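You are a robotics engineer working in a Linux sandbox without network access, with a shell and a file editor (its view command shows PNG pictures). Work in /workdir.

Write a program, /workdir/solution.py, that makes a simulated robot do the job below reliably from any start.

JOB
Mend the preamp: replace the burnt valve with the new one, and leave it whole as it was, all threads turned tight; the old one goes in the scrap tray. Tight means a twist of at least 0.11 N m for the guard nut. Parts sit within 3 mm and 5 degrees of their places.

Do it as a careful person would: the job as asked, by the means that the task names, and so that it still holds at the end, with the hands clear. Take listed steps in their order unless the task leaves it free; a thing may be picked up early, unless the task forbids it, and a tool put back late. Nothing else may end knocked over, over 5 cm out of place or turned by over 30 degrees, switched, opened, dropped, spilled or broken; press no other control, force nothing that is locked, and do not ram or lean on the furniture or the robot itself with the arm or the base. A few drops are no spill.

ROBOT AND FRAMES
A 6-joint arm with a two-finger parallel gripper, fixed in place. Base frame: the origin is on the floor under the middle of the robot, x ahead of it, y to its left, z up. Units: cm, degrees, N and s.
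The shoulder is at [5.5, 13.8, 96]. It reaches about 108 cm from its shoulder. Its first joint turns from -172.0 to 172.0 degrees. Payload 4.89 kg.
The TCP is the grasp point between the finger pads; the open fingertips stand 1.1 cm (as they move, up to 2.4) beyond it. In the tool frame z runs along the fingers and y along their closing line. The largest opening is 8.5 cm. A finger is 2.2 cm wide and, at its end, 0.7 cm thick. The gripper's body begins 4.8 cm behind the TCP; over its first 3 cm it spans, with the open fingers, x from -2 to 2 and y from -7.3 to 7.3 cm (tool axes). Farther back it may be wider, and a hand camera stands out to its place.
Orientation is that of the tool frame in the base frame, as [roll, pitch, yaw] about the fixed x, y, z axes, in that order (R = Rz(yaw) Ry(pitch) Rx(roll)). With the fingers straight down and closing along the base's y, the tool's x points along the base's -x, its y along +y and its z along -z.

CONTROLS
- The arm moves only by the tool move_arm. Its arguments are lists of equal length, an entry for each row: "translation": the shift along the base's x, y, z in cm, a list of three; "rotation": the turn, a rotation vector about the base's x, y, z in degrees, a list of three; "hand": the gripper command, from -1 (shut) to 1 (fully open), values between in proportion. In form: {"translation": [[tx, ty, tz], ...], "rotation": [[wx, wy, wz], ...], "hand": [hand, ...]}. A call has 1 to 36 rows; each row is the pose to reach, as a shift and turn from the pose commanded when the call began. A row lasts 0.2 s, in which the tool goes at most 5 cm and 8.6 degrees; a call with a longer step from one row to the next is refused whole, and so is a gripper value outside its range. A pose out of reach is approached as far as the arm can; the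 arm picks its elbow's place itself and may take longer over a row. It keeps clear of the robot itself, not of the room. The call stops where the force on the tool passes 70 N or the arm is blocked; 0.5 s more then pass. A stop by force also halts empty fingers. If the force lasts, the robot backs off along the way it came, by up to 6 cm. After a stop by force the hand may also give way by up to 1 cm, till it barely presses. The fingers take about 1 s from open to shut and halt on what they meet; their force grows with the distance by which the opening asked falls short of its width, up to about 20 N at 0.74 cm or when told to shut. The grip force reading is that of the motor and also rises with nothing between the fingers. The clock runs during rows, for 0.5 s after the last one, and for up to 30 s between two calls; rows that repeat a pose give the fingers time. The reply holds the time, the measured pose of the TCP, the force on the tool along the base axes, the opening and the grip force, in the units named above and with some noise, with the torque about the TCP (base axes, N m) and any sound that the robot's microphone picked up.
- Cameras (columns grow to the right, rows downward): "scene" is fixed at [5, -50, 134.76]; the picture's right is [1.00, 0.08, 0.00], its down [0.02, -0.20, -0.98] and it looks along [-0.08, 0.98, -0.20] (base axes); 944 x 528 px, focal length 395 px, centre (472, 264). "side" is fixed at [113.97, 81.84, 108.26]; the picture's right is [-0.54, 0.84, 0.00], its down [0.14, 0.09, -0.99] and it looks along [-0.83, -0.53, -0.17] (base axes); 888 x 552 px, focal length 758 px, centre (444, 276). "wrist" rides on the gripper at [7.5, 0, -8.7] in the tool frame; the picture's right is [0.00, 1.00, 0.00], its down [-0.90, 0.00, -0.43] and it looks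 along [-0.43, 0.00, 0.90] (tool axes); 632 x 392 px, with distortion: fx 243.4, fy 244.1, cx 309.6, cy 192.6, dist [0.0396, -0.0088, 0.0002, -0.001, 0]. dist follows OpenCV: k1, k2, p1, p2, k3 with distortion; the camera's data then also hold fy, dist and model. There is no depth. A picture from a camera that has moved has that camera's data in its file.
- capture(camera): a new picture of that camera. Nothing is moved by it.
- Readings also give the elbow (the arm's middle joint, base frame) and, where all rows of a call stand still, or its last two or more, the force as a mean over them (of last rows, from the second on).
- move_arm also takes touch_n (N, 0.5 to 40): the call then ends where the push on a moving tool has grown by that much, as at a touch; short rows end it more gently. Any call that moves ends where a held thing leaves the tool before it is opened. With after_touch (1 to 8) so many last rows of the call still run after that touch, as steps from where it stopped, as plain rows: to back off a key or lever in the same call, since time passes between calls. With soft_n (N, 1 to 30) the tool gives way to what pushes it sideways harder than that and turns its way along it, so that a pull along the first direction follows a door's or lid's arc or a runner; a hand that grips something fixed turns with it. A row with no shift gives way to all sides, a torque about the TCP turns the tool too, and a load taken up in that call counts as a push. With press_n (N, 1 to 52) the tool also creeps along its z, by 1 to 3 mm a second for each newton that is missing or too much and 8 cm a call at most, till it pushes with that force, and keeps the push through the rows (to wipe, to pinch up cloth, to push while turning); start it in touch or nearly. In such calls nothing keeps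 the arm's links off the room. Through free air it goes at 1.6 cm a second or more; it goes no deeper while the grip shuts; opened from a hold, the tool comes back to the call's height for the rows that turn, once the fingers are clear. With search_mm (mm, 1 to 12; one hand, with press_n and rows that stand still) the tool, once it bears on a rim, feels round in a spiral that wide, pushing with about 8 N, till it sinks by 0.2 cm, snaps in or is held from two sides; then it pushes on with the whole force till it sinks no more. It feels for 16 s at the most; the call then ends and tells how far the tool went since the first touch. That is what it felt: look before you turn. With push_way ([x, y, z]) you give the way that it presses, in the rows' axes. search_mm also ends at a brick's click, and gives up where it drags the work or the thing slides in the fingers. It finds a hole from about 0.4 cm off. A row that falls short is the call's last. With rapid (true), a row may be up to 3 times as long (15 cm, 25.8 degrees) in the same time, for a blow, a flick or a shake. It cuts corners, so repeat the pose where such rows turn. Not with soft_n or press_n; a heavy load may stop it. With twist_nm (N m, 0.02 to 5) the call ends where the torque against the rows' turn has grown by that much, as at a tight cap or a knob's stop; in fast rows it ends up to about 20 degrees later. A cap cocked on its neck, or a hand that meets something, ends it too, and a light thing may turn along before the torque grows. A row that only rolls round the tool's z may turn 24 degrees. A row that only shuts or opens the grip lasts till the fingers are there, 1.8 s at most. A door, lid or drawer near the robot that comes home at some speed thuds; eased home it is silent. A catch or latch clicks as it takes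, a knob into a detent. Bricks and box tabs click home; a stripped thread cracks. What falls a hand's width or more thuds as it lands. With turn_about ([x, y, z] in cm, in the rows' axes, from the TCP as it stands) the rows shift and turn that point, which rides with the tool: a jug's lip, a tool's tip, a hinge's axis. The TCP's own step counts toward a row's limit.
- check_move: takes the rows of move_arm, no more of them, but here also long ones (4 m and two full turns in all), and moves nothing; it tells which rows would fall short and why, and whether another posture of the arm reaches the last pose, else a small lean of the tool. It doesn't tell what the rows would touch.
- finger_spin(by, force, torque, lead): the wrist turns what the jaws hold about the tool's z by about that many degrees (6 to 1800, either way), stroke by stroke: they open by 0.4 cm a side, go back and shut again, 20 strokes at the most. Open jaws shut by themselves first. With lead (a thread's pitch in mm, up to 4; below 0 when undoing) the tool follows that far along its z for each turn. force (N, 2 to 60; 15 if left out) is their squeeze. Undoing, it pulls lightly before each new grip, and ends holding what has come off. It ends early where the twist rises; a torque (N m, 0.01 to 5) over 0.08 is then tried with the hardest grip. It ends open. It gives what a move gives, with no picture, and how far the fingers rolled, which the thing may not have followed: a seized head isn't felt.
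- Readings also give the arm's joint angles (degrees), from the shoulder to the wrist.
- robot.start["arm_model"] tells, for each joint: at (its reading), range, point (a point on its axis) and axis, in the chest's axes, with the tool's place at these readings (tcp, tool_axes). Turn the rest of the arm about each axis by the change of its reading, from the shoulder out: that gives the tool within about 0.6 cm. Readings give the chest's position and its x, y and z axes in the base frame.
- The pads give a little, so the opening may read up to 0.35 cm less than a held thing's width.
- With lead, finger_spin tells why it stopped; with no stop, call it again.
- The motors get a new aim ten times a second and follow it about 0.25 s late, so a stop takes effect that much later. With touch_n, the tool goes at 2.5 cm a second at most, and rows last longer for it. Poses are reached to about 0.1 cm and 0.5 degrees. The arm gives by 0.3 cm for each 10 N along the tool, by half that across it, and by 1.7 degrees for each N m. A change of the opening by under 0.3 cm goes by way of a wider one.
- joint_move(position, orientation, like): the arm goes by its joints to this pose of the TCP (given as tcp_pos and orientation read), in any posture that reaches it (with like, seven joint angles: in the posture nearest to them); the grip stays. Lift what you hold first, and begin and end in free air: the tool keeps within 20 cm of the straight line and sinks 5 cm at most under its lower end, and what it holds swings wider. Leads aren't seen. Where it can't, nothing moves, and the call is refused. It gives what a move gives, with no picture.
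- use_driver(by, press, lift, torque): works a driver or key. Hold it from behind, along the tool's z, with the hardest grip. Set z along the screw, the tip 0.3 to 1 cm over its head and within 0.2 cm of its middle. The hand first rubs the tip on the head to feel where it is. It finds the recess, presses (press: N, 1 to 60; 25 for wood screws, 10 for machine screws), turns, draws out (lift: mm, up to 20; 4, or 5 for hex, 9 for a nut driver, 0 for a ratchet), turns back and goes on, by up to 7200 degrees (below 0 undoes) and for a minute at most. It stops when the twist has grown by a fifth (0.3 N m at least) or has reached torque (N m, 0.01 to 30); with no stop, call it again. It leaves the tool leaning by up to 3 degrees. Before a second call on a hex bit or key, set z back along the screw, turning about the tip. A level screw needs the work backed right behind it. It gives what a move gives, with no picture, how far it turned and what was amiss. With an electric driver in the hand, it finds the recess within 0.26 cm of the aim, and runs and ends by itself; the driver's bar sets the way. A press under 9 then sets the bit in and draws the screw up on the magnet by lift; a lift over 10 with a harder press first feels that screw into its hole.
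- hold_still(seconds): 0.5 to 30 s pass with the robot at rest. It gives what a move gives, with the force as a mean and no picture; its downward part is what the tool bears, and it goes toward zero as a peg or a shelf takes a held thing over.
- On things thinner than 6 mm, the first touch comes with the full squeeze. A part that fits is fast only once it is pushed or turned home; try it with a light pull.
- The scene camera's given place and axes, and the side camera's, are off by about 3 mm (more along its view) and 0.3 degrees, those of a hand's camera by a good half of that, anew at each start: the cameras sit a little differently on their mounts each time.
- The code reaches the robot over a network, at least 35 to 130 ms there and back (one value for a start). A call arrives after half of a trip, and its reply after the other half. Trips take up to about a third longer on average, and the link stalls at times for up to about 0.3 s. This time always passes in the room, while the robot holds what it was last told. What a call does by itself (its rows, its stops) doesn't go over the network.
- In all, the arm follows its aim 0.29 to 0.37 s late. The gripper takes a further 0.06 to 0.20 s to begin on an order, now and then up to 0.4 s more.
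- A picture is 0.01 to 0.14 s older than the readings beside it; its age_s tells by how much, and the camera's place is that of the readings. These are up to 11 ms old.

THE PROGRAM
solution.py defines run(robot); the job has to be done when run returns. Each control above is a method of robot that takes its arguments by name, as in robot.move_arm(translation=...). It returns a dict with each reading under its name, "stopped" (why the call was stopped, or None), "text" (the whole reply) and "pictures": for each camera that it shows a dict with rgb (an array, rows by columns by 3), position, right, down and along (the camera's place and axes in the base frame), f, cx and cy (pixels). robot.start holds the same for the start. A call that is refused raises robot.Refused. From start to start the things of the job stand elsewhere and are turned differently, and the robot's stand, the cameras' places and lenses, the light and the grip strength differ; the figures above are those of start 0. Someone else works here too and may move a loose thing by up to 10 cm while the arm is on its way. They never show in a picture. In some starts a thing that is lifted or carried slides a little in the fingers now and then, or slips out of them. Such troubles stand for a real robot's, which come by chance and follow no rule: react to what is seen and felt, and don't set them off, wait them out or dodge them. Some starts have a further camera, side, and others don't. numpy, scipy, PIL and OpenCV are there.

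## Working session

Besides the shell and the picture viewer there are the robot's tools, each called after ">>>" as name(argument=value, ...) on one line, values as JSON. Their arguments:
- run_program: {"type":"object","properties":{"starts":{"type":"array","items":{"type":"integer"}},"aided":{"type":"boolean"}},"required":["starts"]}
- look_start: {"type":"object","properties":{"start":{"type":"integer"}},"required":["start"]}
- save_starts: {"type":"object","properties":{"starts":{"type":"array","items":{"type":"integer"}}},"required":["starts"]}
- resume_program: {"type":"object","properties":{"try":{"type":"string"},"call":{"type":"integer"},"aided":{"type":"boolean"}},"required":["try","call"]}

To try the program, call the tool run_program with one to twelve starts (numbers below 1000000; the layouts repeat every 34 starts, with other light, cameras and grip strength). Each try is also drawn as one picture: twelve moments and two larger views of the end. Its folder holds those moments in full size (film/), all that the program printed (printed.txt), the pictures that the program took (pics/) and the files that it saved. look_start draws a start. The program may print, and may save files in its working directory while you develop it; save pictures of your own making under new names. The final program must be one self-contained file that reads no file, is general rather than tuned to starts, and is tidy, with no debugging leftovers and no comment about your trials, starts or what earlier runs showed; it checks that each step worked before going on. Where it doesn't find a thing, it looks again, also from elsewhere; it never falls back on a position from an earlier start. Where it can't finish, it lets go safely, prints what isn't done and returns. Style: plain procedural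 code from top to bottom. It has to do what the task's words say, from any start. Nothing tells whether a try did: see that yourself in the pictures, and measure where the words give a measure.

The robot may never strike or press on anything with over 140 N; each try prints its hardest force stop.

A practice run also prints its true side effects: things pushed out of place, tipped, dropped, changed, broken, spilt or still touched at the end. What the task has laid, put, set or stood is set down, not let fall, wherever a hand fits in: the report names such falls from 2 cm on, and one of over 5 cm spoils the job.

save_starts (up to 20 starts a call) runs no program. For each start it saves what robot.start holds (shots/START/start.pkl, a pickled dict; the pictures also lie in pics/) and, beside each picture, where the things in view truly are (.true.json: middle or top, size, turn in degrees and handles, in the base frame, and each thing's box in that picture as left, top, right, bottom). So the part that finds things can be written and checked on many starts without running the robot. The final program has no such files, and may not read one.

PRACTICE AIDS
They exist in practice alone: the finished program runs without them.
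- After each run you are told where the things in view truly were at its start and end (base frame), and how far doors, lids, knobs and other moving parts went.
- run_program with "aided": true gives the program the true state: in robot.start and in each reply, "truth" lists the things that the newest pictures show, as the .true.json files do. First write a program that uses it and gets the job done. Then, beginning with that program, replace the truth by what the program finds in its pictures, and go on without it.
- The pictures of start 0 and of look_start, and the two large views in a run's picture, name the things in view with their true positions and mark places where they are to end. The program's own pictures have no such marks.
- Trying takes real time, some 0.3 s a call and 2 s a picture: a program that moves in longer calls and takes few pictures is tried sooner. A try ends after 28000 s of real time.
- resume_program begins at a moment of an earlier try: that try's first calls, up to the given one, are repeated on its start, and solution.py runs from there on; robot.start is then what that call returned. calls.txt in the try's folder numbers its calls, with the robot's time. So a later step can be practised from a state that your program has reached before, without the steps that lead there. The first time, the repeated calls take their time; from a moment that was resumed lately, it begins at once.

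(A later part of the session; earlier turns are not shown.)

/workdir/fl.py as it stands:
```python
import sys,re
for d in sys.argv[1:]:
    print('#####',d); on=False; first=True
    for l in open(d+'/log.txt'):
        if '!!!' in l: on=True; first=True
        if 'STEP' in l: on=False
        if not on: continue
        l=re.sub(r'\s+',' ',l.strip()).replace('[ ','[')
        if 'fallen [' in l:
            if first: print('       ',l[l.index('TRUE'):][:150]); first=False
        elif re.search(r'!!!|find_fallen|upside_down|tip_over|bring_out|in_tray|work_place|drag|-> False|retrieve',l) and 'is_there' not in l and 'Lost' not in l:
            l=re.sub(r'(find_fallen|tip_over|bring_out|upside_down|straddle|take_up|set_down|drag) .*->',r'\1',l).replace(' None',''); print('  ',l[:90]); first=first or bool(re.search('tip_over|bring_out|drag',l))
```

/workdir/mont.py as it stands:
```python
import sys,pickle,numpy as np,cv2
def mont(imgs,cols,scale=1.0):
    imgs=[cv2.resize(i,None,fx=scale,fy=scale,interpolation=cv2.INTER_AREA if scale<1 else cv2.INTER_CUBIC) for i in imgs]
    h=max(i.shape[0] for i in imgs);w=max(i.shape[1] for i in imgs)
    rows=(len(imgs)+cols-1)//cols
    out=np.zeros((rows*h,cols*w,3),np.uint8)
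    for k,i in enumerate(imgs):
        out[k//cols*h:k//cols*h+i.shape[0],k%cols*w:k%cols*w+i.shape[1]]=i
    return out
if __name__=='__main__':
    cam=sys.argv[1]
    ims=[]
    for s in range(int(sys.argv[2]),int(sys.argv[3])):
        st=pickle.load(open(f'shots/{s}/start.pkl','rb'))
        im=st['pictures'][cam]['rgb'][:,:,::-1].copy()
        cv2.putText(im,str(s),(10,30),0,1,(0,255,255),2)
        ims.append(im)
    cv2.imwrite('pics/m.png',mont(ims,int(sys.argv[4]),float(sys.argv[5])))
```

>>> run_program(starts=[1,2,3,4,5,6,7,8], aided=true)

```text
start 1: the program ran to its end; ended at 1186 s after 447 calls; force stops 0; side effects: none; picture: runs/034_start1/film.png
truly, at the start (base frame, cm): valve preamp middle [70.9, 53.5, 81.6], turned -63.0 degrees; valve shield middle [72.9, 50.6, 82.8], turned -63.0 degrees; valve guard middle [72.9, 50.6, 83.2], turned -63.0 degrees; new valve middle [76.8, 33.9, 79.2], turned -48.0 degrees; guard nut middle [71.3, 53.8, 87.1], turned -63.0 degrees; guard nut middle [74.5, 47.4, 87.1], turned -63.0 degrees; scrap top [51.5, 51.1, 76.4], turned -52.0 degrees
truly, at the end (base frame, cm): valve preamp middle [70.9, 53.5, 81.6], turned -63.0 degrees; valve shield middle [79.6, 30.5, 78.9], turned -60.0 degrees; valve guard middle [63.9, 39.6, 79.3], turned -63.0 degrees; new valve middle [74.6, 36.8, 77.6], turned 104.0 degrees; guard nut middle [57.0, 62.8, 76.6], turned 75.0 degrees; guard nut middle [63.4, 55.9, 76.6], turned 90.0 degrees; burnt valve middle [51.3, 51.2, 79.0], turned -63.0 degrees; scrap top [51.5, 51.1, 76.4], turned -52.0 degrees; valve holder middle [78.5, 35.3, 76.6], turned -48.0 degrees; scrap tray middle [51.5, 51.1, 77.1], turned -52.0 degrees; tool drawer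 middle [73.9, 43.5, 62.3], slid to 0.0 (shut 0.0, open 32.0)
truly, parts that move: tool drawer slides from 0 (shut) to 320 (open) mm: 0 at the start, 0 to 0 on the way, 0 at the end; heat knob turns from 0 (shut) to 270 (open) degrees: 0 at the start, 0 to 0 on the way, 0 at the end
Stopped: the new valve could not be gripped. Not done: put on the new valve; put on the shield; put on the guard; put on the inner nut; put on the outer nut.
t 1185.9 real 1491

start 2: the program ran to its end; ended at 853 s after 225 calls; force stops 0; side effects: none; picture: runs/034_start2/film.png
truly, at the start (base frame, cm): valve preamp middle [58.5, 46.4, 81.6], turned -31.0 degrees; valve shield middle [61.7, 44.9, 82.8], turned -31.0 degrees; valve guard middle [61.7, 44.9, 83.2], turned -31.0 degrees; new valve middle [68.7, 36.1, 79.2], turned -31.0 degrees; guard nut middle [58.6, 46.8, 87.1], turned -31.0 degrees; guard nut middle [64.8, 43.1, 87.1], turned -31.0 degrees; scrap top [61.5, 62.9, 76.4], turned -29.0 degrees
truly, at the end (base frame, cm): valve preamp middle [58.5, 46.4, 81.6], turned -31.0 degrees; valve shield middle [60.4, 64.8, 78.8], turned 22.0 degrees; valve guard middle [80.7, 29.0, 79.3], turned -31.0 degrees; new valve middle [68.7, 36.1, 79.2], turned -31.0 degrees; guard nut middle [80.7, 43.0, 76.6], turned 112.0 degrees; guard nut middle [75.2, 48.4, 76.6], turned 126.0 degrees; burnt valve middle [61.7, 44.9, 82.7], turned -31.0 degrees; scrap top [61.6, 62.9, 76.4], turned -28.0 degrees
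truly, parts that move: tool drawer slides from 0 (shut) to 320 (open) mm: 0 at the start, 0 to 0 on the way, 0 at the end; heat knob turns from 0 (shut) to 270 (open) degrees: 0 at the start, 0 to 0 on the way, 0 at the end
Stopped: the shield was not found after it fell. Not done: take off the shield; take off the burnt valve; put on the new valve; put on the shield; put on the guard; put on the inner nut; put on the outer nut.
t 853.0 real 1105

start 3: the program ran to its end; ended at 1551 s after 558 calls; force stops 0; side effects: none; picture: runs/034_start3/film.png
truly, at the start (base frame, cm): valve preamp middle [71.2, 39.1, 81.6], turned -33.0 degrees; valve shield middle [74.4, 37.6, 82.8], turned -33.0 degrees; valve guard middle [74.4, 37.6, 83.2], turned -33.0 degrees; new valve middle [76.8, 22.8, 79.2], turned -32.0 degrees; guard nut middle [71.4, 39.5, 87.1], turned -33.0 degrees; guard nut middle [77.4, 35.6, 87.1], turned -33.0 degrees; scrap top [57.2, 52.2, 76.4], turned -48.0 degrees; scrap tray middle [57.2, 52.2, 77.1], turned -48.0 degrees
truly, at the end (base frame, cm): valve preamp middle [71.2, 39.1, 81.6], turned -33.0 degrees; valve shield middle [74.5, 37.5, 82.9], turned -33.0 degrees; valve guard middle [83.5, 18.0, 78.4], turned -5.0 degrees; new valve middle [74.4, 37.5, 82.7], turned -66.0 degrees; guard nut middle [60.4, 36.4, 76.6], turned -177.0 degrees; guard nut middle [88.4, 27.1, 76.6], turned 128.0 degrees; burnt valve middle [57.6, 52.2, 77.4], turned 130.0 degrees; scrap top [57.2, 52.2, 76.4], turned -48.0 degrees
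truly, parts that move: tool drawer slides from 0 (shut) to 320 (open) mm: 0 at the start, 0 to 0 on the way, 0 at the end; cleaning cupboard door turns from 0 (shut) to 100 (open) degrees: 0 at the start, 0 to 0 on the way, 0 at the end
Stopped: there is no room to stand the guard up. Not done: put on the guard; put on the inner nut; put on the outer nut.
t 1551.1 real 2115

start 4: the program ran to its end; ended at 1902 s after 640 calls; force stops 0; side effects: none; picture: runs/034_start4/film.png
truly, at the start (base frame, cm): valve preamp middle [68.3, 45.6, 81.6], turned -55.0 degrees; valve shield middle [70.6, 42.9, 82.8], turned -55.0 degrees; valve guard middle [70.6, 43.0, 83.2], turned -55.0 degrees; new valve middle [89.9, 32.4, 79.2], turned -17.0 degrees; guard nut middle [68.6, 45.9, 87.1], turned -55.0 degrees; guard nut middle [72.7, 40.0, 87.1], turned -55.0 degrees; scrap top [84.3, 49.9, 76.4], turned 3.0 degrees
truly, at the end (base frame, cm): valve preamp middle [68.3, 45.6, 81.6], turned -55.0 degrees; valve shield middle [70.7, 42.9, 82.8], turned -49.0 degrees; valve guard middle [70.7, 42.9, 83.2], turned -55.0 degrees; new valve middle [70.6, 42.9, 82.7], turned -18.0 degrees; guard nut middle [68.6, 45.9, 87.1], turned -64.0 degrees; guard nut middle [72.7, 40.0, 87.1], turned -88.0 degrees; burnt valve middle [83.7, 49.6, 79.0], turned -130.0 degrees; scrap top [84.3, 49.9, 76.4], turned 3.0 degrees; scrap tray middle [84.3, 49.9, 77.1], turned 3.0 degrees; valve holder middle [90.6, 34.5, 76.6], turned -17.0 degrees; pliers middle [81.2, 70.7, 76.8], turned -17.0 degrees; tool drawer middle [84.5, 39.9, 62.3], slid to 0.0 (shut 0.0, open 32.0)
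truly, parts that move: tool drawer slides from 0 (shut) to 320 (open) mm: 0 at the start, 0 to 0 on the way, 0 at the end; cleaning cupboard door turns from 0 (shut) to 100 (open) degrees: 0 at the start, 0 to 0 on the way, 0 at the end
Done: the new valve is in, the preamp is closed and tight, and the burnt valve is in the scrap tray.
t 1901.8 real 2645

start 5: the program ran to its end; ended at 570 s after 95 calls; force stops 0; side effects: none; picture: runs/034_start5/film.png
truly, at the start (base frame, cm): valve preamp middle [71.2, 38.9, 81.6], turned -57.0 degrees; valve shield middle [73.4, 36.2, 82.8], turned -57.0 degrees; valve guard middle [73.4, 36.2, 83.2], turned -57.0 degrees; new valve middle [83.1, 25.2, 79.2], turned -13.0 degrees; guard nut middle [71.5, 39.2, 87.1], turned -57.0 degrees; guard nut middle [75.3, 33.1, 87.1], turned -57.0 degrees; scrap top [60.8, 56.5, 76.4], turned -47.0 degrees
truly, at the end (base frame, cm): valve preamp middle [71.2, 38.9, 81.6], turned -57.0 degrees; valve shield middle [73.4, 36.1, 82.8], turned -57.0 degrees; valve guard middle [73.4, 36.1, 83.2], turned -57.0 degrees; new valve middle [83.1, 25.2, 79.2], turned -13.0 degrees; guard nut middle [67.3, 39.4, 80.5], turned -3.0 degrees; guard nut middle [54.8, 45.2, 76.6], turned 90.0 degrees; scrap top [60.8, 56.5, 76.4], turned -47.0 degrees; valve holder middle [83.6, 27.4, 76.6], turned -13.0 degrees
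truly, parts that move: tool drawer slides from 0 (shut) to 320 (open) mm: 0 at the start, 0 to 0 on the way, 0 at the end
Stopped: there is no way to get at the inner nut. Not done: take off the inner nut; take off the guard; take off the shield; take off the burnt valve; put on the new valve; put on the shield; put on the guard; put on the inner nut; put on the outer nut.
t 569.6 real 815

start 6: the program ran to its end; ended at 1827 s after 568 calls; force stops 0; side effects: none; picture: runs/034_start6/film.png
truly, at the start (base frame, cm): valve preamp middle [70.2, 35.0, 81.6], turned -34.0 degrees; valve shield middle [73.3, 33.4, 82.8], turned -34.0 degrees; valve guard middle [73.3, 33.4, 83.2], turned -34.0 degrees; new valve middle [77.0, 22.8, 79.2], turned -68.0 degrees; guard nut middle [70.3, 35.4, 87.1], turned -34.0 degrees; guard nut middle [76.3, 31.4, 87.1], turned -34.0 degrees; scrap top [60.8, 51.0, 76.4], turned -13.0 degrees; valve holder middle [79.0, 23.6, 76.6], turned -68.0 degrees
truly, at the end (base frame, cm): 
truly, parts that move: tool drawer slides from 0 (shut) to 320 (open) mm: 0 at the start, 0 to 0 on the way, 0 at the end; heat knob turns from 0 (shut) to 270 (open) degrees: 0 at the start, 0 to 0 on the way, 0 at the end
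Stopped: the shield was not found after it fell. Not done: put on the shield; put on the guard; put on the inner nut; put on the outer nut.
t 1826.5 real 2582

start 7: the program ran to its end; ended at 2195 s after 737 calls; force stops 0; side effects: none; picture: runs/034_start7/film.png
truly, at the start (base frame, cm): valve preamp middle [70.5, 39.6, 81.6], turned -49.0 degrees; valve shield middle [73.1, 37.2, 82.8], turned -49.0 degrees; valve guard middle [73.1, 37.2, 83.2], turned -49.0 degrees; new valve middle [88.0, 31.0, 79.2], turned -38.0 degrees; guard nut middle [70.7, 39.9, 87.1], turned -49.0 degrees; guard nut middle [75.4, 34.5, 87.1], turned -49.0 degrees; scrap top [83.9, 50.8, 76.4], turned -102.0 degrees
truly, at the end (base frame, cm): valve preamp middle [70.5, 39.6, 81.6], turned -49.0 degrees; valve shield middle [73.0, 37.2, 82.8], turned 89.0 degrees; valve guard middle [73.0, 37.2, 83.2], turned -49.0 degrees; new valve middle [73.1, 37.2, 82.7], turned 22.0 degrees; guard nut middle [70.7, 39.9, 87.1], turned -71.0 degrees; guard nut middle [75.4, 34.4, 87.1], turned 138.0 degrees; burnt valve middle [83.2, 50.3, 79.0], turned 11.0 degrees; scrap top [83.9, 50.8, 76.4], turned -102.0 degrees; valve holder middle [89.3, 32.7, 76.6], turned -38.0 degrees; scrap tray middle [83.9, 50.8, 77.1], turned -102.0 degrees; tool drawer middle [80.9, 36.4, 62.3], slid to 0.0 (shut 0.0, open 32.0); pliers middle [77.6, 67.2, 76.8], turned -17.0 degrees
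truly, parts that move: tool drawer slides from 0 (shut) to 320 (open) mm: 0 at the start, 0 to 0 on the way, 0 at the end; heat knob turns from 0 (shut) to 270 (open) degrees: 0 at the start, 0 to 0 on the way, 0 at the end; cleaning cupboard door turns from 0 (shut) to 100 (open) degrees: 0 at the start, 0 to 0 on the way, 0 at the end
Done: the new valve is in, the preamp is closed and tight, and the burnt valve is in the scrap tray.
t 2194.5 real 3056

start 8: the program ran to its end; ended at 862 s after 229 calls; force stops 0; side effects: none; picture: runs/034_start8/film.png
truly, at the start (base frame, cm): valve preamp middle [66.6, 43.7, 81.6], turned -95.0 degrees; valve shield middle [66.7, 40.1, 82.8], turned -95.0 degrees; valve guard middle [66.7, 40.1, 83.2], turned -95.0 degrees; new valve middle [83.4, 37.4, 79.2], turned -41.0 degrees; guard nut middle [67.0, 43.7, 87.1], turned -95.0 degrees; guard nut middle [66.4, 36.6, 87.1], turned -95.0 degrees; scrap top [55.8, 60.6, 76.4], turned -49.0 degrees
truly, at the end (base frame, cm): valve preamp middle [66.6, 43.7, 81.6], turned -95.0 degrees; valve shield middle [55.3, 42.1, 78.9], turned -95.0 degrees; valve guard middle [83.2, 20.2, 79.3], turned -95.0 degrees; new valve middle [83.4, 37.4, 79.2], turned -41.0 degrees; guard nut middle [71.7, 27.2, 76.6], turned 40.0 degrees; guard nut middle [50.7, 46.3, 76.6], turned 153.0 degrees; burnt valve middle [45.7, 55.4, 77.0], turned 125.0 degrees; scrap top [55.7, 60.6, 76.4], turned -49.0 degrees; scrap tray middle [55.7, 60.6, 77.1], turned -49.0 degrees; pliers middle [74.1, 70.7, 76.8], turned -17.0 degrees
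truly, parts that move: tool drawer slides from 0 (shut) to 320 (open) mm: 0 at the start, 0 to 0 on the way, 0 at the end; cleaning cupboard door turns from 0 (shut) to 100 (open) degrees: 0 at the start, 0 to 0 on the way, 0 at the end
Stopped: the burnt valve could not be set down. Not done: take off the burnt valve; put on the new valve; put on the shield; put on the guard; put on the inner nut; put on the outer nut.
t 862.4 real 1176
```

```bash
cd /workdir && python3 fl.py runs/034_*
```

```text
##### runs/034_start1
   291.3 !!! DROP outer nut at [-11.63 -6.37 9.42]
        TRUE [([71.3, 53.8, 87.1], -63.0, 0), ([64.0, 56.3, 76.6], 90.0, 0)]
   301.8 find_fallen [63.99 56.25 76. 175.2 ]
   301.8 !!! GiveUp there is no way to get at the outer nut or its place
   323.7 work_place outer nut -> [62.92 40.54 76. -95.6 ]
   323.7 !!! GiveUp there is no way to get at the outer nut or its place
   350.0 drag
   350.0 bring_out
        TRUE [([71.3, 53.8, 87.1], -63.0, 0), ([63.4, 55.9, 76.6], 90.0, 0)]
   357.6 find_fallen [63.47 55.87 76. 175.2 ]
   357.6 retrieve outer nut ->
   596.6 !!! DROP inner nut at [-20.83 -10.26 2.52]
        TRUE [([57.0, 62.8, 76.6], 75.0, 0), ([63.4, 55.9, 76.6], 90.0, 0)]
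   608.0 find_fallen [57.08 62.74 76. 180.3 ]
   608.0 retrieve inner nut ->
   647.4 !!! DROP guard at [0.54 -1.84 12.49]
   684.4 retrieve guard ->
   718.4 !!! DROP shield at [21.05 -4.05 7.04]
        TRUE [([79.6, 30.5, 78.9], -60.0, 0)]
   731.1 upside_down False
   731.1 find_fallen [79.68 30.44 76. -62.9 ]
   731.1 retrieve shield ->
   880.4 !!! GiveUp the new valve could not be gripped
   908.1 take_up False
   927.3 take_up False
   952.4 take_up False
   977.9 take_up False
   977.9 !!! GiveUp the new valve could not be gripped
   1005.8 take_up False
   1030.8 take_up False
   1050.4 take_up False
   1076.3 take_up False
   1076.3 !!! GiveUp the new valve could not be gripped
   1103.8 take_up False
   1129.9 take_up False
   1155.7 take_up False
   1181.6 take_up False
   1181.6 !!! GiveUp the new valve could not be gripped
##### runs/034_start2
   580.0 !!! DROP guard at [0.02 -0.01 12.92]
   621.5 retrieve guard ->
   655.4 !!! DROP shield at [-10.69 1.99 12.81]
        TRUE [([60.4, 64.8, 78.8], 22.0, 111)]
   847.3 !!! GiveUp the shield was not found after it fell
##### runs/034_start3
   287.2 !!! DROP outer nut at [17.16 -0.84 1.21]
        TRUE [([71.4, 39.5, 87.1], -33.0, 0), ([88.4, 27.1, 76.6], 128.0, 0)]
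   298.9 find_fallen [88.45 27.13 75.99 166.7 ]
   298.9 retrieve outer nut ->
   634.6 !!! DROP shield at [-1.63 1.1 12.79]
   680.1 retrieve shield ->
   714.5 !!! DROP burnt valve at [-2.89 0.39 12.88]
   734.8 take_up False
   739.4 in_tray -> False
        TRUE [([73.5, 23.8, 77.0], 129.0, 90)]
   747.3 find_fallen [73.26 23.55 75.99 38.97]
   753.0 !!! GiveUp there is no way to get at the burnt valve or its place
   753.0 !!! GiveUp there is no way to get at the burnt valve or its place
   753.0 !!! GiveUp there is no way to get at the burnt valve or its place
   753.0 !!! GiveUp there is no way to get at the burnt valve or its place
   753.0 !!! GiveUp there is no way to get at the burnt valve or its place
   796.6 drag
   796.6 bring_out
        TRUE [([73.5, 23.8, 77.0], 130.0, 90)]
   860.2 find_fallen [73.25 23.53 75.99 39.14]
   865.9 !!! GiveUp there is no way to get at the burnt valve or its place
   865.9 !!! GiveUp there is no way to get at the burnt valve or its place
   865.9 !!! GiveUp there is no way to get at the burnt valve or its place
   865.9 !!! GiveUp there is no way to get at the burnt valve or its place
   865.9 !!! GiveUp there is no way to get at the burnt valve or its place
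   902.3 drag
   902.3 bring_out
        TRUE [([73.1, 23.9, 77.0], 130.0, 90)]
   933.9 find_fallen [72.53 24. 75.99 40.44]
   939.6 !!! GiveUp there is no way to get at the burnt valve or its place
   939.6 !!! GiveUp there is no way to get at the burnt valve or its place
   939.6 !!! GiveUp there is no way to get at the burnt valve or its place
   939.6 !!! GiveUp there is no way to get at the burnt valve or its place
   992.2 still_there tray -> False
   995.0 set_down False
   1011.5 bring_out
   1011.5 retrieve burnt valve ->
   1052.5 !!! DROP new valve at [-0.01 0.02 11.31]
   1090.7 retrieve new valve ->
        TRUE [([86.5, 33.1, 78.6], -33.0, 0)]
   1197.7 find_fallen [86.54 32.99 75.99 -32.88]
   1197.7 retrieve new valve ->
   1353.0 !!! DROP shield at [-21.31 14.69 2.63]
        TRUE [([63.7, 63.7, 78.9], -34.0, 0)]
   1367.9 upside_down False
   1367.9 find_fallen [63.73 63.65 75.99 -32.7 ]
   1367.9 retrieve shield ->
   1502.6 !!! DROP guard at [12.75 -5.04 7.9 ]
        TRUE [([83.5, 18.0, 78.4], -5.0, 90)]
   1514.8 find_fallen [83.61 17.95 75.99 -4.57]
   1548.6 !!! GiveUp there is no room to stand the guard up
##### runs/034_start4
   588.3 !!! DROP guard at [13.18 -0.31 11.1 ]
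        TRUE [([76.2, 34.9, 79.3], -51.0, 0)]
   611.5 upside_down False
   611.5 find_fallen [76.23 34.89 75.97 -50.42]
   611.5 retrieve guard ->
   644.0 !!! DROP shield at [2.82 -0.42 12.43]
   684.5 retrieve shield ->
   928.5 !!! DROP guard at [0.04 0.06 12.39]
   951.9 take_up False
        TRUE [([72.2, 40.6, 84.3], -56.0, 2)]
   997.4 upside_down False
   997.4 find_fallen [72.57 40.54 79.87 -55.28]
   1009.4 work_place guard -> [81.19 27.94 75.97 -89.23]
   1044.6 bring_out
        TRUE [([81.2, 28.3, 79.3], -89.0, 0)]
   1053.6 find_fallen [80.57 27.86 75.97 -88.93]
   1079.9 take_up False
   1079.9 tip_over
        TRUE [([80.7, 28.5, 79.3], -92.0, 0)]
   1089.1 find_fallen [80.09 28.03 75.97 -91.19]
   1115.6 take_up False
   1115.6 tip_over
        TRUE [([80.3, 28.6, 79.3], -94.0, 0)]
   1139.8 upside_down False
   1139.8 find_fallen [80.31 28.6 75.97 -93.73]
   1139.8 retrieve guard ->
   1558.4 !!! DROP outer nut at [-0.09 -1.24 12.89]
        TRUE [([68.6, 45.9, 87.1], -64.0, 0), ([67.3, 44.0, 87.1], -14.0, 0)]
   1566.0 find_fallen [67.38 43.97 86.47 45. ]
   1577.7 work_place outer nut -> [74.69 29.94 75.97 -131.75]
   1610.0 bring_out
        TRUE [([68.6, 45.9, 87.1], -64.0, 0), ([74.6, 30.0, 76.6], 154.0, 0)]
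   1617.3 find_fallen [74.67 29.98 75.97 -131.75]
   1617.3 retrieve outer nut ->
##### runs/034_start5
   537.6 !!! DROP inner nut at [-6.47 -4.18 11.76]
        TRUE [([67.3, 39.4, 80.5], -3.0, 0), ([54.8, 45.2, 76.6], 90.0, 0)]
   546.7 find_fallen [67.26 39.44 79.89 45.1 ]
   559.9 work_place inner nut -> [87.86 12.2 75.99 -120.83]
   559.9 !!! GiveUp there is no way to get at the inner nut or its place
   559.9 !!! GiveUp there is no way to get at the inner nut
##### runs/034_start6
   541.3 !!! DROP inner nut at [14.24 0.77 2.45]
        TRUE [([83.5, 26.6, 76.9], -161.0, 90), ([83.7, 38.9, 76.6], 179.0, 0)]
   552.5 find_fallen [83.53 26.64 76. 109.33]
   568.1 work_place inner nut -> [85.26 11.44 76. -121.41]
   568.1 !!! GiveUp there is no way to get at the inner nut or its place
   568.1 !!! GiveUp there is no way to get at the inner nut or its place
   568.1 !!! GiveUp there is no way to get at the inner nut or its place
   568.1 !!! GiveUp there is no way to get at the inner nut or its place
   568.1 !!! GiveUp there is no way to get at the inner nut or its place
   605.7 drag
   605.7 bring_out
        TRUE [([83.6, 26.6, 76.8], -161.0, 90), ([83.7, 38.9, 76.6], 179.0, 0)]
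   614.3 find_fallen [83.54 26.67 76. 108.9 ]
   614.3 !!! GiveUp there is no way to get at the inner nut or its place
   614.3 !!! GiveUp there is no way to get at the inner nut or its place
   614.3 !!! GiveUp there is no way to get at the inner nut or its place
   614.3 !!! GiveUp there is no way to get at the inner nut or its place
   614.3 !!! GiveUp there is no way to get at the inner nut or its place
   654.4 drag
   654.4 bring_out
        TRUE [([83.5, 26.6, 76.9], -161.0, 90), ([83.7, 38.9, 76.6], 179.0, 0)]
   662.9 find_fallen [83.45 26.58 76. 110.83]
   662.9 !!! GiveUp there is no way to get at the inner nut or its place
   662.9 !!! GiveUp there is no way to get at the inner nut or its place
   662.9 !!! GiveUp there is no way to get at the inner nut or its place
   662.9 !!! GiveUp there is no way to get at the inner nut or its place
   662.9 !!! GiveUp there is no way to get at the inner nut or its place
   703.3 drag
   703.3 bring_out
        TRUE [([84.0, 26.7, 76.8], 19.0, 90), ([83.7, 38.9, 76.6], 179.0, 0)]
   710.9 find_fallen [83.97 26.71 76. 112.15]
   710.9 !!! GiveUp there is no way to get at the inner nut or its place
   710.9 !!! GiveUp there is no way to get at the inner nut or its place
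   710.9 !!! GiveUp there is no way to get at the inner nut or its place
   710.9 !!! GiveUp there is no way to get at the inner nut or its place
   710.9 !!! GiveUp there is no way to get at the inner nut or its place
   751.9 drag
   751.9 bring_out
        TRUE [([84.4, 26.9, 76.8], 19.0, 90), ([83.7, 38.9, 76.6], 179.0, 0)]
   760.8 find_fallen [84.37 26.93 76. 107.67]
   760.8 !!! GiveUp there is no way to get at the inner nut or its place
   760.8 !!! GiveUp there is no way to get at the inner nut or its place
   760.8 !!! GiveUp there is no way to get at the inner nut or its place
   760.8 !!! GiveUp there is no way to get at the inner nut or its place
   760.8 !!! GiveUp there is no way to get at the inner nut or its place
   801.4 drag
   801.4 bring_out
        TRUE [([84.4, 26.9, 76.8], 19.0, 90), ([83.7, 38.9, 76.6], 179.0, 0)]
   809.8 find_fallen [84.38 26.88 76. 109.18]
   809.8 !!! GiveUp there is no way to get at the inner nut or its place
   809.8 !!! GiveUp there is no way to get at the inner nut or its place
   809.8 !!! GiveUp there is no way to get at the inner nut or its place
   809.8 !!! GiveUp there is no way to get at the inner nut or its place
   809.8 !!! GiveUp there is no way to get at the inner nut or its place
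   848.2 drag
   848.2 bring_out
        TRUE [([84.8, 27.0, 76.8], 19.0, 90), ([83.7, 38.9, 76.6], 179.0, 0)]
   856.9 find_fallen [84.79 27.03 76. 107.83]
   856.9 !!! GiveUp there is no way to get at the inner nut or its place
   856.9 !!! GiveUp there is no way to get at the inner nut or its place
   856.9 !!! GiveUp there is no way to get at the inner nut or its place
   856.9 !!! GiveUp there is no way to get at the inner nut or its place
   856.9 !!! GiveUp there is no way to get at the inner nut or its place
   898.5 drag
   898.5 bring_out
        TRUE [([85.7, 27.3, 76.8], 19.0, 90), ([83.7, 38.9, 76.6], 179.0, 0)]
   907.3 find_fallen [85.59 27.34 76. 109.04]
   947.8 bring_out
        TRUE [([85.3, 11.5, 76.8], 149.0, 90)]
   954.7 find_fallen [84.87 11.81 76. -124.19]
   998.9 tip_over
        TRUE []
   1007.0 find_fallen [84.76 11.75 76. 55.81]
   1007.0 retrieve inner nut ->
   1051.5 !!! DROP guard at [20.58 -2.08 2.47]
        TRUE []
   1078.6 upside_down False
   1078.6 find_fallen [88.59 21.35 76. -41.33]
   1078.6 retrieve guard ->
   1113.9 !!! DROP shield at [-1.88 8.51 4.89]
        TRUE []
   1124.1 find_fallen [73.12 43.66 76. -42.27]
   1138.8 work_place shield -> [90.76 4.94 76. -125.74]
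   1138.8 !!! GiveUp there is no way to get at the shield or its place
   1138.8 !!! GiveUp there is no way to get at the shield or its place
   1138.8 !!! GiveUp there is no way to get at the shield or its place
   1190.4 bring_out
        TRUE []
   1197.5 find_fallen [90.81 5.03 76. -125.86]
   1234.3 tip_over
        TRUE []
   1246.5 upside_down True
   1246.5 find_fallen [90.74 5. 76. 54.14]
   1279.3 bring_out
        TRUE []
   1290.5 upside_down True
   1290.5 find_fallen [90.69 4.99 76. -125.74]
   1327.4 tip_over
        TRUE []
   1341.3 find_fallen [90.62 4.95 76. 53.76]
   1378.7 bring_out
        TRUE []
   1385.0 find_fallen [90.59 4.94 76. -125.33]
   1420.0 tip_over
        TRUE []
   1431.7 upside_down False
   1431.7 find_fallen [90.63 4.95 76. 54.67]
   1431.7 retrieve shield ->
   1467.5 !!! DROP burnt valve at [-20.27 7.54 3.41]
   1475.0 in_tray -> True
   1475.0 retrieve burnt valve ->
   1602.4 !!! DROP shield at [8.05 -3.8 9.48]
        TRUE []
   1820.4 !!! GiveUp the shield was not found after it fell
##### runs/034_start7
   531.5 !!! DROP inner nut at [-15.04 -5.44 9.61]
        TRUE [([60.7, 43.7, 76.6], 96.0, 0)]
   542.2 find_fallen [60.7 43.69 75.98 171. ]
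   542.2 retrieve inner nut ->
   590.4 !!! DROP guard at [-0.18 0.04 12.96]
   631.2 retrieve guard ->
   664.1 !!! DROP shield at [-1.87 -0.67 12.59]
   709.1 retrieve shield ->
   796.7 !!! DROP new valve at [-0.08 -0.06 12.52]
   823.1 take_up False
        TRUE [([75.3, 36.3, 82.5], -37.0, 0)]
   829.4 find_fallen [75.24 36.4 79.88 -48.7 ]
   843.6 work_place new valve -> [80.05 18.17 75.98 -116.33]
   883.3 bring_out
        TRUE [([80.0, 18.1, 78.6], -75.0, 0)]
   1009.1 find_fallen [79.93 18.25 75.98 -116.33]
   1009.1 retrieve new valve ->
   1158.6 !!! DROP shield at [-9.12 -3.22 10.28]
        TRUE [([64.0, 30.4, 77.4], 108.0, 91)]
   1168.4 find_fallen [63.88 30.41 75.98 18.44]
   1183.6 work_place shield -> [52.05 51.17 75.98 156.8 ]
   1214.9 bring_out
        TRUE [([52.0, 51.2, 77.4], -113.0, 90)]
   1222.2 find_fallen [51.91 51.28 75.98 157.42]
   1263.0 tip_over
        TRUE []
   1274.9 upside_down True
   1274.9 find_fallen [51.81 51.26 75.98 337.42]
   1304.3 bring_out
        TRUE [([52.0, 51.3, 78.9], -158.0, 180)]
   1315.5 upside_down True
   1315.5 find_fallen [51.99 51.21 75.98 156.8 ]
   1356.8 tip_over
        TRUE [([52.0, 51.1, 77.4], 67.0, 90)]
   1364.3 find_fallen [51.94 51.17 75.98 337.19]
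   1403.0 bring_out
        TRUE [([52.0, 51.1, 77.4], -112.0, 90)]
   1410.1 find_fallen [52.06 51.14 75.98 158.64]
   1445.2 tip_over
        TRUE [([52.1, 51.1, 78.9], 116.0, 0)]
   1456.9 upside_down False
   1456.9 find_fallen [52.03 51.05 75.98 338.64]
   1456.9 retrieve shield ->
##### runs/034_start8
   301.4 !!! DROP outer nut at [-5.16 -13.64 3.96]
        TRUE [([67.0, 43.7, 87.1], -95.0, 0), ([50.7, 46.3, 76.6], 153.0, 180)]
   312.6 find_fallen [50.71 46.26 75.98 139.4 ]
   312.6 retrieve outer nut ->
   693.9 !!! DROP burnt valve at [-12.11 -8.08 6.1 ]
   701.2 in_tray -> False
        TRUE [([53.5, 47.4, 77.1], 8.0, 90)]
   707.6 find_fallen [53.45 47.77 75.98 -83.2 ]
   711.9 !!! GiveUp there is no way to get at the burnt valve or its place
   711.9 !!! GiveUp there is no way to get at the burnt valve or its place
   711.9 !!! GiveUp there is no way to get at the burnt valve or its place
   711.9 !!! GiveUp there is no way to get at the burnt valve or its place
   711.9 !!! GiveUp there is no way to get at the burnt valve or its place
   751.0 drag
   751.0 bring_out
        TRUE [([54.0, 47.4, 77.0], 8.0, 90)]
   757.1 find_fallen [53.95 47.83 75.98 -81.85]
   761.5 !!! GiveUp there is no way to get at the burnt valve or its place
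   761.5 !!! GiveUp there is no way to get at the burnt valve or its place
   761.5 !!! GiveUp there is no way to get at the burnt valve or its place
   761.5 !!! GiveUp there is no way to get at the burnt valve or its place
   805.9 still_there tray -> False
   808.7 set_down False
   820.1 still_there tray -> False
   822.8 set_down False
   834.1 still_there tray -> False
   836.8 set_down False
   836.8 !!! GiveUp the burnt valve could not be set down
```

```bash
cd /workdir && awk '$1>725 && $1<915' runs/034_start1/log.txt | cut -c1-220 | head -120
```

```text
  727.3       pic 036_preamp 
  727.3         fallen ['1.59 None [79.7 30.4 76.   0. ]', '1.59 inverted shield [79.7 30.4 76.   0. ]', '0.82 lying shield [ 79.2  31.6  76.  105.4]'] TRUE [([79.6, 30.5, 78.9], -60.0, 0)]
  727.3         refine shield [-0.01 -0.    0.    0.  ] 0.83
  727.3         share steel 0.74 529
  727.3     is_there [pic] shield [79.68 30.44 76.    0.  ] 0.83 -> True
  731.1       pic 037_preamp 
  731.1     upside_down shield [ 79.68  30.44  76.   -62.9 ] -> False
  731.1   find_fallen shield [ 78.72  29.93  89.59 -62.9 ] -> [ 79.68  30.44  76.   -62.9 ]
  731.1   choose_grip shield -> [0.00 -62.90]
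  731.1 retrieve shield -> None
  732.6 === STEP take_off:burnt valve call 174 real 969
  735.5       pic 038_tray 
  735.5         refine tray [-0.15  0.17  0.   -0.04] 0.87
  735.5         share blue 0.9 529
  735.5     is_there [pic] tray [ 51.34  51.17  76.   127.68] 0.87 -> True
  735.5   inspect tray -> [ 51.34  51.17  76.   127.68]
  735.5 locate tray -> [ 51.34  51.17  76.   127.68]
  739.2       pic 039_preamp 
  742.1       pic 040_preamp 
  742.1         refine preamp [-0.02  0.04  0.    0.  ] 0.9
  742.1         share red 1.0 334
  742.1         share red 0.97 326
  742.1     is_there [pic pic] preamp [ 72.9   50.58  76.   -63.27] 0.90 -> True
  742.1   inspect preamp -> [ 72.9   50.58  76.   -63.27]
  742.1 locate preamp -> [ 72.92  50.54  76.   -63.27]
  742.1 choose_grip burnt valve -> [0.00 -63.27]
  751.9 straddle burnt valve [ 72.92  50.54  80.1  -63.27] -63.27 0.00 -> True
  753.8 take_up burnt valve [ 72.92  50.54  80.1  -63.27] 0.00 -> True
  753.8 unscrew burnt valve -> None
  755.5       *  pop [72.93, 50.54, 86.13] [-179.9, 0.0, 116.7] F [-0.3, 0.7, 0.0] w 2.1  foot [-0.    0.01  1.18]
  757.5 choose_grip burnt valve -> [0.00 -63.27]
  767.3       * TOUCH  [51.34, 51.12, 81.27] [-179.9, 0.0, 116.7] F [-0.4, -0.1, 0.7] w 2.1  
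  767.3       pic 041_tray  inhand [0.09 0.   2.27] foot [0.01 0.   4.85] tilt 0
  767.3         measure tray [ 0.07 -0.1   0.   -0.34] 0.96
  767.3   still_there tray -> True
  771.3 set_down [51.34 51.17 76.4 ] -63.27 1.10 tray -> True
  773.0       pic 042_tray 
  773.0         refine tray [ 0.01 -0.01  0.    0.07] 0.78
  773.0         share blue 0.81 529
  773.0       is_there [pic] tray [ 51.35  51.16  76.   127.75] 0.78 -> True
  773.0     inspect tray -> [ 51.35  51.16  76.   127.75]
  773.0   locate tray -> [ 51.35  51.16  76.   127.75]
  775.8       pic 043_tray 
  775.8         share warm 0.1 1681
  775.8 in_tray -> True
  776.9 === STEP put_on:new valve call 198 real 1025
  779.8       pic 044_preamp 
  782.8       pic 045_preamp 
  782.8         refine preamp [-0.02  0.01  0.    0.02] 0.85
  782.8         share red 1.0 336
  782.8         share red 0.98 334
  782.8     is_there [pic pic] preamp [ 72.9   50.55  76.   -63.26] 0.85 -> True
  782.8   inspect preamp -> [ 72.9   50.55  76.   -63.26]
  782.8 locate preamp -> [ 72.92  50.54  76.   -63.27]
  787.3       pic 046_holder 
  787.3         refine holder [ 0.04 -0.01  0.    0.02] 0.88
  787.3         share pale 0.74 378
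  787.3     is_there [pic] holder [76.91 33.8  76.   42.04] 0.88 -> True
  787.3   inspect holder -> [76.91 33.8  76.   42.04]
  787.3 locate holder None -> [76.91 33.8  76.   42.04]
  787.3 choose_grip new valve -> [0.00 -63.27]
  791.0       pic 047_holder 
  791.0         measure holder [-0.05  0.04  0.   -0.13] 0.98
  791.0 still_there holder -> True
  805.7 straddle new valve [76.91 33.8  76.6 ] -63.27 0.00 -> True
  811.8 take_up new valve [76.91 33.8  76.6 ] 0.00 -> False
  813.5       pic 048_holder 
  813.5         refine holder [-0.04 -0.02  0.    0.17] 0.91
  813.5         share pale 0.77 379
  813.5     is_there [pic] holder [76.87 33.78 76.   42.22] 0.91 -> True
  813.5   inspect holder -> [76.87 33.78 76.   42.22]
  813.5 locate holder None -> [76.87 33.78 76.   42.22]
  813.5 choose_grip new valve -> [0.00 -63.27]
  817.3       pic 049_holder 
  817.3         measure holder [ 0.03  0.06  0.   -0.27] 0.94
  817.3 still_there holder -> True
  829.8 straddle new valve [76.87 33.78 76.6 ] -63.27 0.00 -> True
  835.9 take_up new valve [76.87 33.78 76.6 ] 0.00 -> False
  837.6       pic 050_holder 
  837.6         refine holder [ 0.04  0.02  0.   -0.01] 0.92
  837.6         share pale 0.77 378
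  837.6     is_there [pic] holder [76.91 33.8  76.   42.2 ] 0.92 -> True
  837.6   inspect holder -> [76.91 33.8  76.   42.2 ]
  837.6 locate holder None -> [76.91 33.8  76.   42.2 ]
  837.6 choose_grip new valve -> [0.00 -63.27]
  841.3       pic 051_holder 
  841.3         measure holder [-0.02  0.03  0.   -0.29] 0.98
  841.3 still_there holder -> True
  855.0 straddle new valve [76.91 33.8  76.6 ] -63.27 0.00 -> True
  861.0 take_up new valve [76.91 33.8  76.6 ] 0.00 -> False
  862.7       pic 052_holder 
  862.7         refine holder [ 0.   -0.03  0.    0.1 ] 0.9
  862.7         share pale 0.78 379
  862.7     is_there [pic] holder [76.91 33.77 76.   42.31] 0.90 -> True
  862.7   inspect holder -> [76.91 33.77 76.   42.31]
  862.7 locate holder None -> [76.91 33.77 76.   42.31]
  862.7 choose_grip new valve -> [0.00 -63.27]
  866.3       pic 053_holder 
  866.3         measure holder [-0.02  0.06  0.   -0.31] 0.96
  866.3 still_there holder -> True
  874.4 straddle new valve [76.91 33.77 76.6 ] -63.27 0.00 -> True
  880.4 take_up new valve [76.91 33.77 76.6 ] 0.00 -> False
  880.4 !!! GiveUp the new valve could not be gripped
  883.1       pic 054_preamp 
  886.0       pic 055_preamp 
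  886.0         refine preamp [-0.01  0.01  0.   -0.04] 0.85
  886.0         share red 1.0 339
  886.0         share red 0.97 337
  886.0     is_there [pic pic] preamp [ 72.91  50.55  76.   -63.31] 0.85 -> True
  886.0   inspect preamp -> [ 72.91  50.55  76.   -63.31]
  886.0 locate preamp -> [ 72.92  50.54  76.   -63.27]
  890.7       pic 056_holder 
  890.7         refine holder [-0.    0.02  0.   -0.13] 0.91
  890.7         share pale 0.78 378
  890.7     is_there [pic] holder [76.91 33.79 76.   42.18] 0.91 -> True
  890.7   inspect holder -> [76.91 33.79 76.   42.18]
  890.7 locate holder None -> [76.91 33.79 76.   42.18]
  890.7 choose_grip new valve -> [0.00 -63.27]
  894.0       pic 057_holder 
  894.0         measure holder [-0.03  0.04  0.   -0.19] 0.96
```

```bash
cd /workdir && awk '$1>756' runs/034_start8/log.txt | cut -c1-220 | head -80; echo; awk '$1>935 && $1<1015' runs/034_start3/log.txt | cut -c1-220
```

```text
  757.1       pic 040_preamp 
  757.1         fallen ['1.38 lying burnt valve [54.  47.8 76.  98. ]'] TRUE [([54.0, 47.4, 77.0], 8.0, 90)]
  757.1         refine burnt valve [0.   0.   0.   0.16] 0.57
  757.1         share smoky 0.93 529
  757.1     is_there [pic] burnt valve [53.95 47.83 75.98 98.15] 0.57 -> True
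  757.1   find_fallen burnt valve [ 53.45  47.77  75.98 -83.2 ] -> [ 53.95  47.83  75.98 -81.85]
  761.5       pic 041_tray 
  761.5         refine tray [-0.02 -0.02  0.   -0.05] 0.73
  761.5         share blue 0.86 529
  761.5       is_there [pic] tray [ 55.78  60.48  75.98 131.27] 0.73 -> True
  761.5     inspect tray -> [ 55.78  60.48  75.98 131.27]
  761.5   locate tray -> [ 55.78  60.48  75.98 131.27]
  761.5 !!! GiveUp there is no way to get at the burnt valve or its place
  761.5 !!! GiveUp there is no way to get at the burnt valve or its place
  761.5 !!! GiveUp there is no way to get at the burnt valve or its place
  761.5 !!! GiveUp there is no way to get at the burnt valve or its place
  761.5     choose_grip burnt valve -> [0.00 -81.85]
  795.8     straddle burnt valve [53.8  48.9  75.98] -81.85 0.00 -> True
  797.7     take_up burnt valve [ 53.95  47.83  75.98 -81.85] 0.00 -> True
  797.7     choose_grip burnt valve -> [0.00 -81.88]
  805.9       * TOUCH  [55.63, 61.54, 79.23] [179.9, -0.1, 98.1] F [0.2, 0.4, 0.7] w 2.05  
  805.9       pic 042_tray 
  805.9         measure tray [0. 0. 0. 0.] 0.0
  805.9       still_there tray -> False
  808.7     set_down [55.78 60.48 76.38] -81.88 1.10 tray -> False
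  811.9       pic 043_tray 
  811.9         refine tray [0.02 0.01 0.   0.06] 0.76
  811.9         share blue 0.87 529
  811.9         is_there [pic] tray [ 55.8   60.49  75.98 131.33] 0.76 -> True
  811.9       inspect tray -> [ 55.8   60.49  75.98 131.33]
  811.9     locate tray -> [ 55.8   60.49  75.98 131.33]
  811.9     choose_grip burnt valve -> [0.00 -81.90]
  820.1       * TOUCH  [55.62, 61.58, 79.23] [179.9, 0.0, 98.1] F [-0.1, -1.1, 0.3] w 2.05  
  820.1       pic 044_tray 
  820.1         measure tray [0. 0. 0. 0.] 0.0
  820.1       still_there tray -> False
  822.8     set_down [55.8  60.49 76.38] -81.90 1.10 tray -> False
  826.0       pic 045_tray 
  826.0         refine tray [ 0.02  0.03  0.   -0.11] 0.76
  826.0         share blue 0.87 529
  826.0         is_there [pic] tray [ 55.82  60.52  75.98 131.23] 0.76 -> True
  826.0       inspect tray -> [ 55.82  60.52  75.98 131.23]
  826.0     locate tray -> [ 55.82  60.52  75.98 131.23]
  826.0     choose_grip burnt valve -> [0.00 -81.90]
  834.1       * TOUCH  [55.63, 61.56, 79.24] [179.9, 0.0, 98.1] F [-0.5, 0.2, 0.2] w 2.05  
  834.1       pic 046_tray 
  834.1         measure tray [0. 0. 0. 0.] 0.0
  834.1       still_there tray -> False
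  836.8     set_down [55.82 60.52 76.38] -81.90 1.60 tray -> False
  836.8 !!! GiveUp the burnt valve could not be set down
  842.7       pic 047_None 
  842.7 free_place burnt valve -> [45.26 55.16 75.98]
  854.3       * TOUCH  [44.52, 54.58, 78.84] [-179.9, 0.0, -145.0] F [1.0, 0.4, 0.1] w 2.05  
  858.5 set_down [45.26 55.16 75.98] 35.00 -> True
  862.4 END [-0.04 -0.09 -0.13  0.07  0.2   0.01] 75.97999999999999

  939.6       pic 056_tray 
  939.6         refine tray [ 0.07 -0.04  0.    0.01] 0.75
  939.6         share blue 0.83 529
  939.6       is_there [pic] tray [ 57.9   51.45  75.99 132.23] 0.75 -> True
  939.6     inspect tray -> [ 57.9   51.45  75.99 132.23]
  939.6   locate tray -> [ 57.9   51.45  75.99 132.23]
  939.6 !!! GiveUp there is no way to get at the burnt valve or its place
  939.6 !!! GiveUp there is no way to get at the burnt valve or its place
  939.6 !!! GiveUp there is no way to get at the burnt valve or its place
  939.6 !!! GiveUp there is no way to get at the burnt valve or its place
  939.6     choose_grip burnt valve -> [0.00 40.44]
  975.3     straddle burnt valve [71.7  23.3  75.99] 40.44 0.00 -> True
  977.2     take_up burnt valve [72.53 24.   75.99 40.44] 0.00 -> True
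  977.2     choose_grip burnt valve -> [0.00 40.21]
  992.2       * TOUCH  [57.05, 50.85, 79.16] [180.0, -0.1, -139.8] F [-0.4, 0.2, 1.9] w 2.04  
  992.2       pic 057_tray 
  992.2         measure tray [ 0.02  0.21  0.   -0.49] 0.31
  992.2       still_there tray -> False
  995.0     set_down [57.9  51.45 76.39] 40.21 1.10 tray -> False
  998.2       pic 058_tray 
  998.2         refine tray [-0.6   0.64  0.    0.01] 0.83
  998.2         share blue 0.83 529
  998.2         is_there [pic] tray [ 57.3   52.09  75.99 132.23] 0.83 -> True
  998.2       inspect tray -> [ 57.3   52.09  75.99 132.23]
  998.2     locate tray -> [ 57.3   52.09  75.99 132.23]
  998.2     choose_grip burnt valve -> [0.00 40.20]
 1007.0       * TOUCH  [56.44, 51.22, 79.17] [180.0, -0.1, -139.8] F [0.3, -0.1, 0.1] w 2.04  
 1007.0       pic 059_tray 
 1007.0         measure tray [0.1  0.16 0.   0.36] 1.0
 1007.0       still_there tray -> True
 1011.5     set_down [57.3  52.09 76.39] 40.20 1.10 tray -> True
 1011.5   bring_out burnt valve [72.53 24.   75.99 40.44] [57.9  51.45 76.39] -> None
 1011.5 retrieve burnt valve -> None
 1012.4 === STEP put_on:new valve call 285 real 1412
```

```bash
cd /workdir && awk '$1>1500' runs/034_start3/log.txt | cut -c1-200 | head -40; echo; awk '$1>1590 && $1<1700' runs/034_start6/log.txt | cut -c1-260 | head -50; cat v3.py; cat lab.py
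```

```text
 1502.6 !!! DROP guard at [12.75 -5.04  7.9 ]
 1504.7 !!! Lost guard
 1508.2       pic 111_preamp 
 1508.2         fallen ['1.43 lying guard [ 83.6  17.9  76.  175.4]', '1.20 upended guard [82.4 19.8 76.  85.5]', '0.56 inverted guard [ 83.3  20.2  76.  175. ]'] TRUE [([83.5, 18.0, 78.4], -5.0, 90)]
 1514.8       pic 112_preamp 
 1514.8         fallen ['1.67 lying guard [ 83.6  18.   76.  175.4]', '1.21 upended guard [83.9 17.8 76.  -4.6]'] TRUE [([83.5, 18.0, 78.4], -5.0, 90)]
 1514.8         refine guard [0. 0. 0. 0.] 1.0
 1514.8         share dark 0.79 529
 1514.8     is_there [pic] guard [ 83.61  17.95  75.99 175.43] 1.00 -> True
 1514.8   find_fallen guard [ 82.46  26.36  90.91 -32.6 ] -> [83.61 17.95 75.99 -4.57]
 1525.7       pic 113_None 
 1529.6       pic 114_None 
 1534.7       pic 115_None 
 1538.7       pic 116_None 
 1542.3       pic 117_None 
 1548.6       pic 118_None 
 1548.6 !!! GiveUp there is no room to stand the guard up
 1551.1 END [-0.09  0.2  -0.27 -0.21  0.11 -0.29] 75.99

 1592.8 straddle shield [90.62  4.97 76.  ] 54.67 0.00 -> True
 1594.7 take_up shield [90.62  4.97 76.  ] 0.00 -> True
 1596.4 choose_grip shield -> [0.00 -33.80]
 1602.4 !!! DROP shield at [ 8.05 -3.8   9.48]
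 1604.5 !!! Lost shield
 1606.4       pic 086_preamp 
 1606.4         fallen ['0.87 None [76.5 23.7 79.9  0. ]', '0.87 inverted shield [76.5 23.7 79.9  0. ]', '0.27 None [80.1 58.2 76.   0. ]', '0.27 inverted shield [80.1 58.2 76.   0. ]'] TRUE []
 1610.6       pic 087_preamp 
 1610.6         fallen [] TRUE []
 1616.2       pic 088_preamp 
 1616.2         fallen [] TRUE []
 1625.5       pic 089_preamp 
 1625.5         fallen [] TRUE []
 1636.8       pic 090_preamp 
 1636.8         fallen ['0.84 None [80.6 61.3 76.   0. ]', '0.84 inverted shield [80.6 61.3 76.   0. ]'] TRUE []
 1636.8         refine shield [ 0.2 -0.2  0.   0. ] 0.38
 1636.8         share steel 0.56 529
 1636.8     is_there [pic] shield [80.82 61.09 76.    0.  ] 0.38 -> False
 1648.8       pic 091_preamp 
 1648.8         fallen [] TRUE []
 1657.9       pic 092_preamp 
 1657.9         fallen [] TRUE []
 1666.4       pic 093_preamp 
 1666.4         fallen ['0.93 None [74.5 25.2 76.   0. ]', '0.93 inverted shield [74.5 25.2 76.   0. ]', '0.70 lying shield [93.5 17.4 76.  47.6]', '0.61 lying shield [ 90.8  58.1  76.  114.8]'] TRUE []
 1671.6       pic 094_preamp 
 1671.6         fallen [] TRUE []
 1677.0       pic 095_preamp 
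 1677.0         fallen [] TRUE []
 1687.2       pic 096_preamp 
 1687.2         fallen [] TRUE []
 1696.9       pic 097_preamp 
 1696.9         fallen [] TRUE []
import sys,pickle,cv2,numpy as np,os
from mont import mont
cols=int(sys.argv[1]);sc=float(sys.argv[2]);ims=[];G=float(os.environ.get('G',.7))
for f in sys.argv[3:]:
    p=pickle.load(open(f,'rb'))['pic']; im=(255*(p['rgb'][:,:,::-1]/255.)**G).astype(np.uint8)
    cv2.drawContours(im,cv2.findContours(p['clear'],cv2.RETR_LIST,cv2.CHAIN_APPROX_NONE)[0],-1,(0,255,0),1)
    im=cv2.resize(im,None,fx=sc,fy=sc,interpolation=cv2.INTER_AREA)
    cv2.putText(im,f.replace('runs/','').replace('.pkl','').replace('start',''),(5,16),0,.5,(0,255,255),1); ims.append(im)
cv2.imwrite('pics/v.png',mont(ims,cols))
import pickle,glob,numpy as np,cv2,time
np.set_printoptions(precision=3,suppress=True,linewidth=170)
for f in sorted(glob.glob('/workdir/src/*.py')): exec(compile(open(f).read(),f,'exec'),globals())
from mont import mont
S.update(base=np.array([5.98,0,95.99]),span=81.704,side=13.4,wrist=10.0,hand=24.2,load=None,heard='')
def load(f):
    d=pickle.load(open(f,'rb')); p=d['pic']; p['truth']=d['truth']; p['r']=d['r']; p['name']=f
    if 'mount' in d:
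        MOUNT[:]=d['mount']; WHERE.clear(); WHERE.update(d['where']); FITTED.clear(); FITTED.update(d['fitted']); S['bench']=d['bench']; S['wood']=d['wood']
    note(d['r'])
    return develop(p,p['clear'])
def T(p,name): return [t for t in p['truth'] if t['name']==name]
def out(ims,cols,g=.7): cv2.imwrite('/workdir/pics/v.png',mont([(255*(i[:,:,::-1]/255.)**g).astype(np.uint8) for i in ims],cols))
def draw(pose,size=300,txt=''):
    found,left=S['dbg']; ims=[]
    for p,pts,uv,n,w in found:
        q=project(p,placed(pts,pose)); c=(q.max(0)+q.min(0))/2; h=np.abs(q-c).max()*1.15+10; o=c-h; s=size/h/2
        im=cv2.warpAffine(p['rgb'],np.array([[s,0,-o[0]*s],[0,s,-o[1]*s]]),(size,size),flags=cv2.INTER_CUBIC)
        for a,b,ww in zip(q,uv,w):
            cv2.circle(im,tuple(((a-o)*s*16).astype(int)),16,(0,255,0) if ww>.3 and np.linalg.norm(a-b)<.5 else (255,0,0) if ww>.3 else (0,0,255),-1,cv2.LINE_AA,4)
        cv2.putText(im,txt,(3,14),0,.45,(255,255,0),1); ims.append(im)
    return ims
```

```bash
cd /workdir && python3 v3.py 2 0.9 runs/034_start3/11[3-5]_None.pkl runs/034_start6/086_preamp.pkl runs/034_start6/087_preamp.pkl runs/034_start6/093_preamp.pkl
```

```text
(no output)
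```

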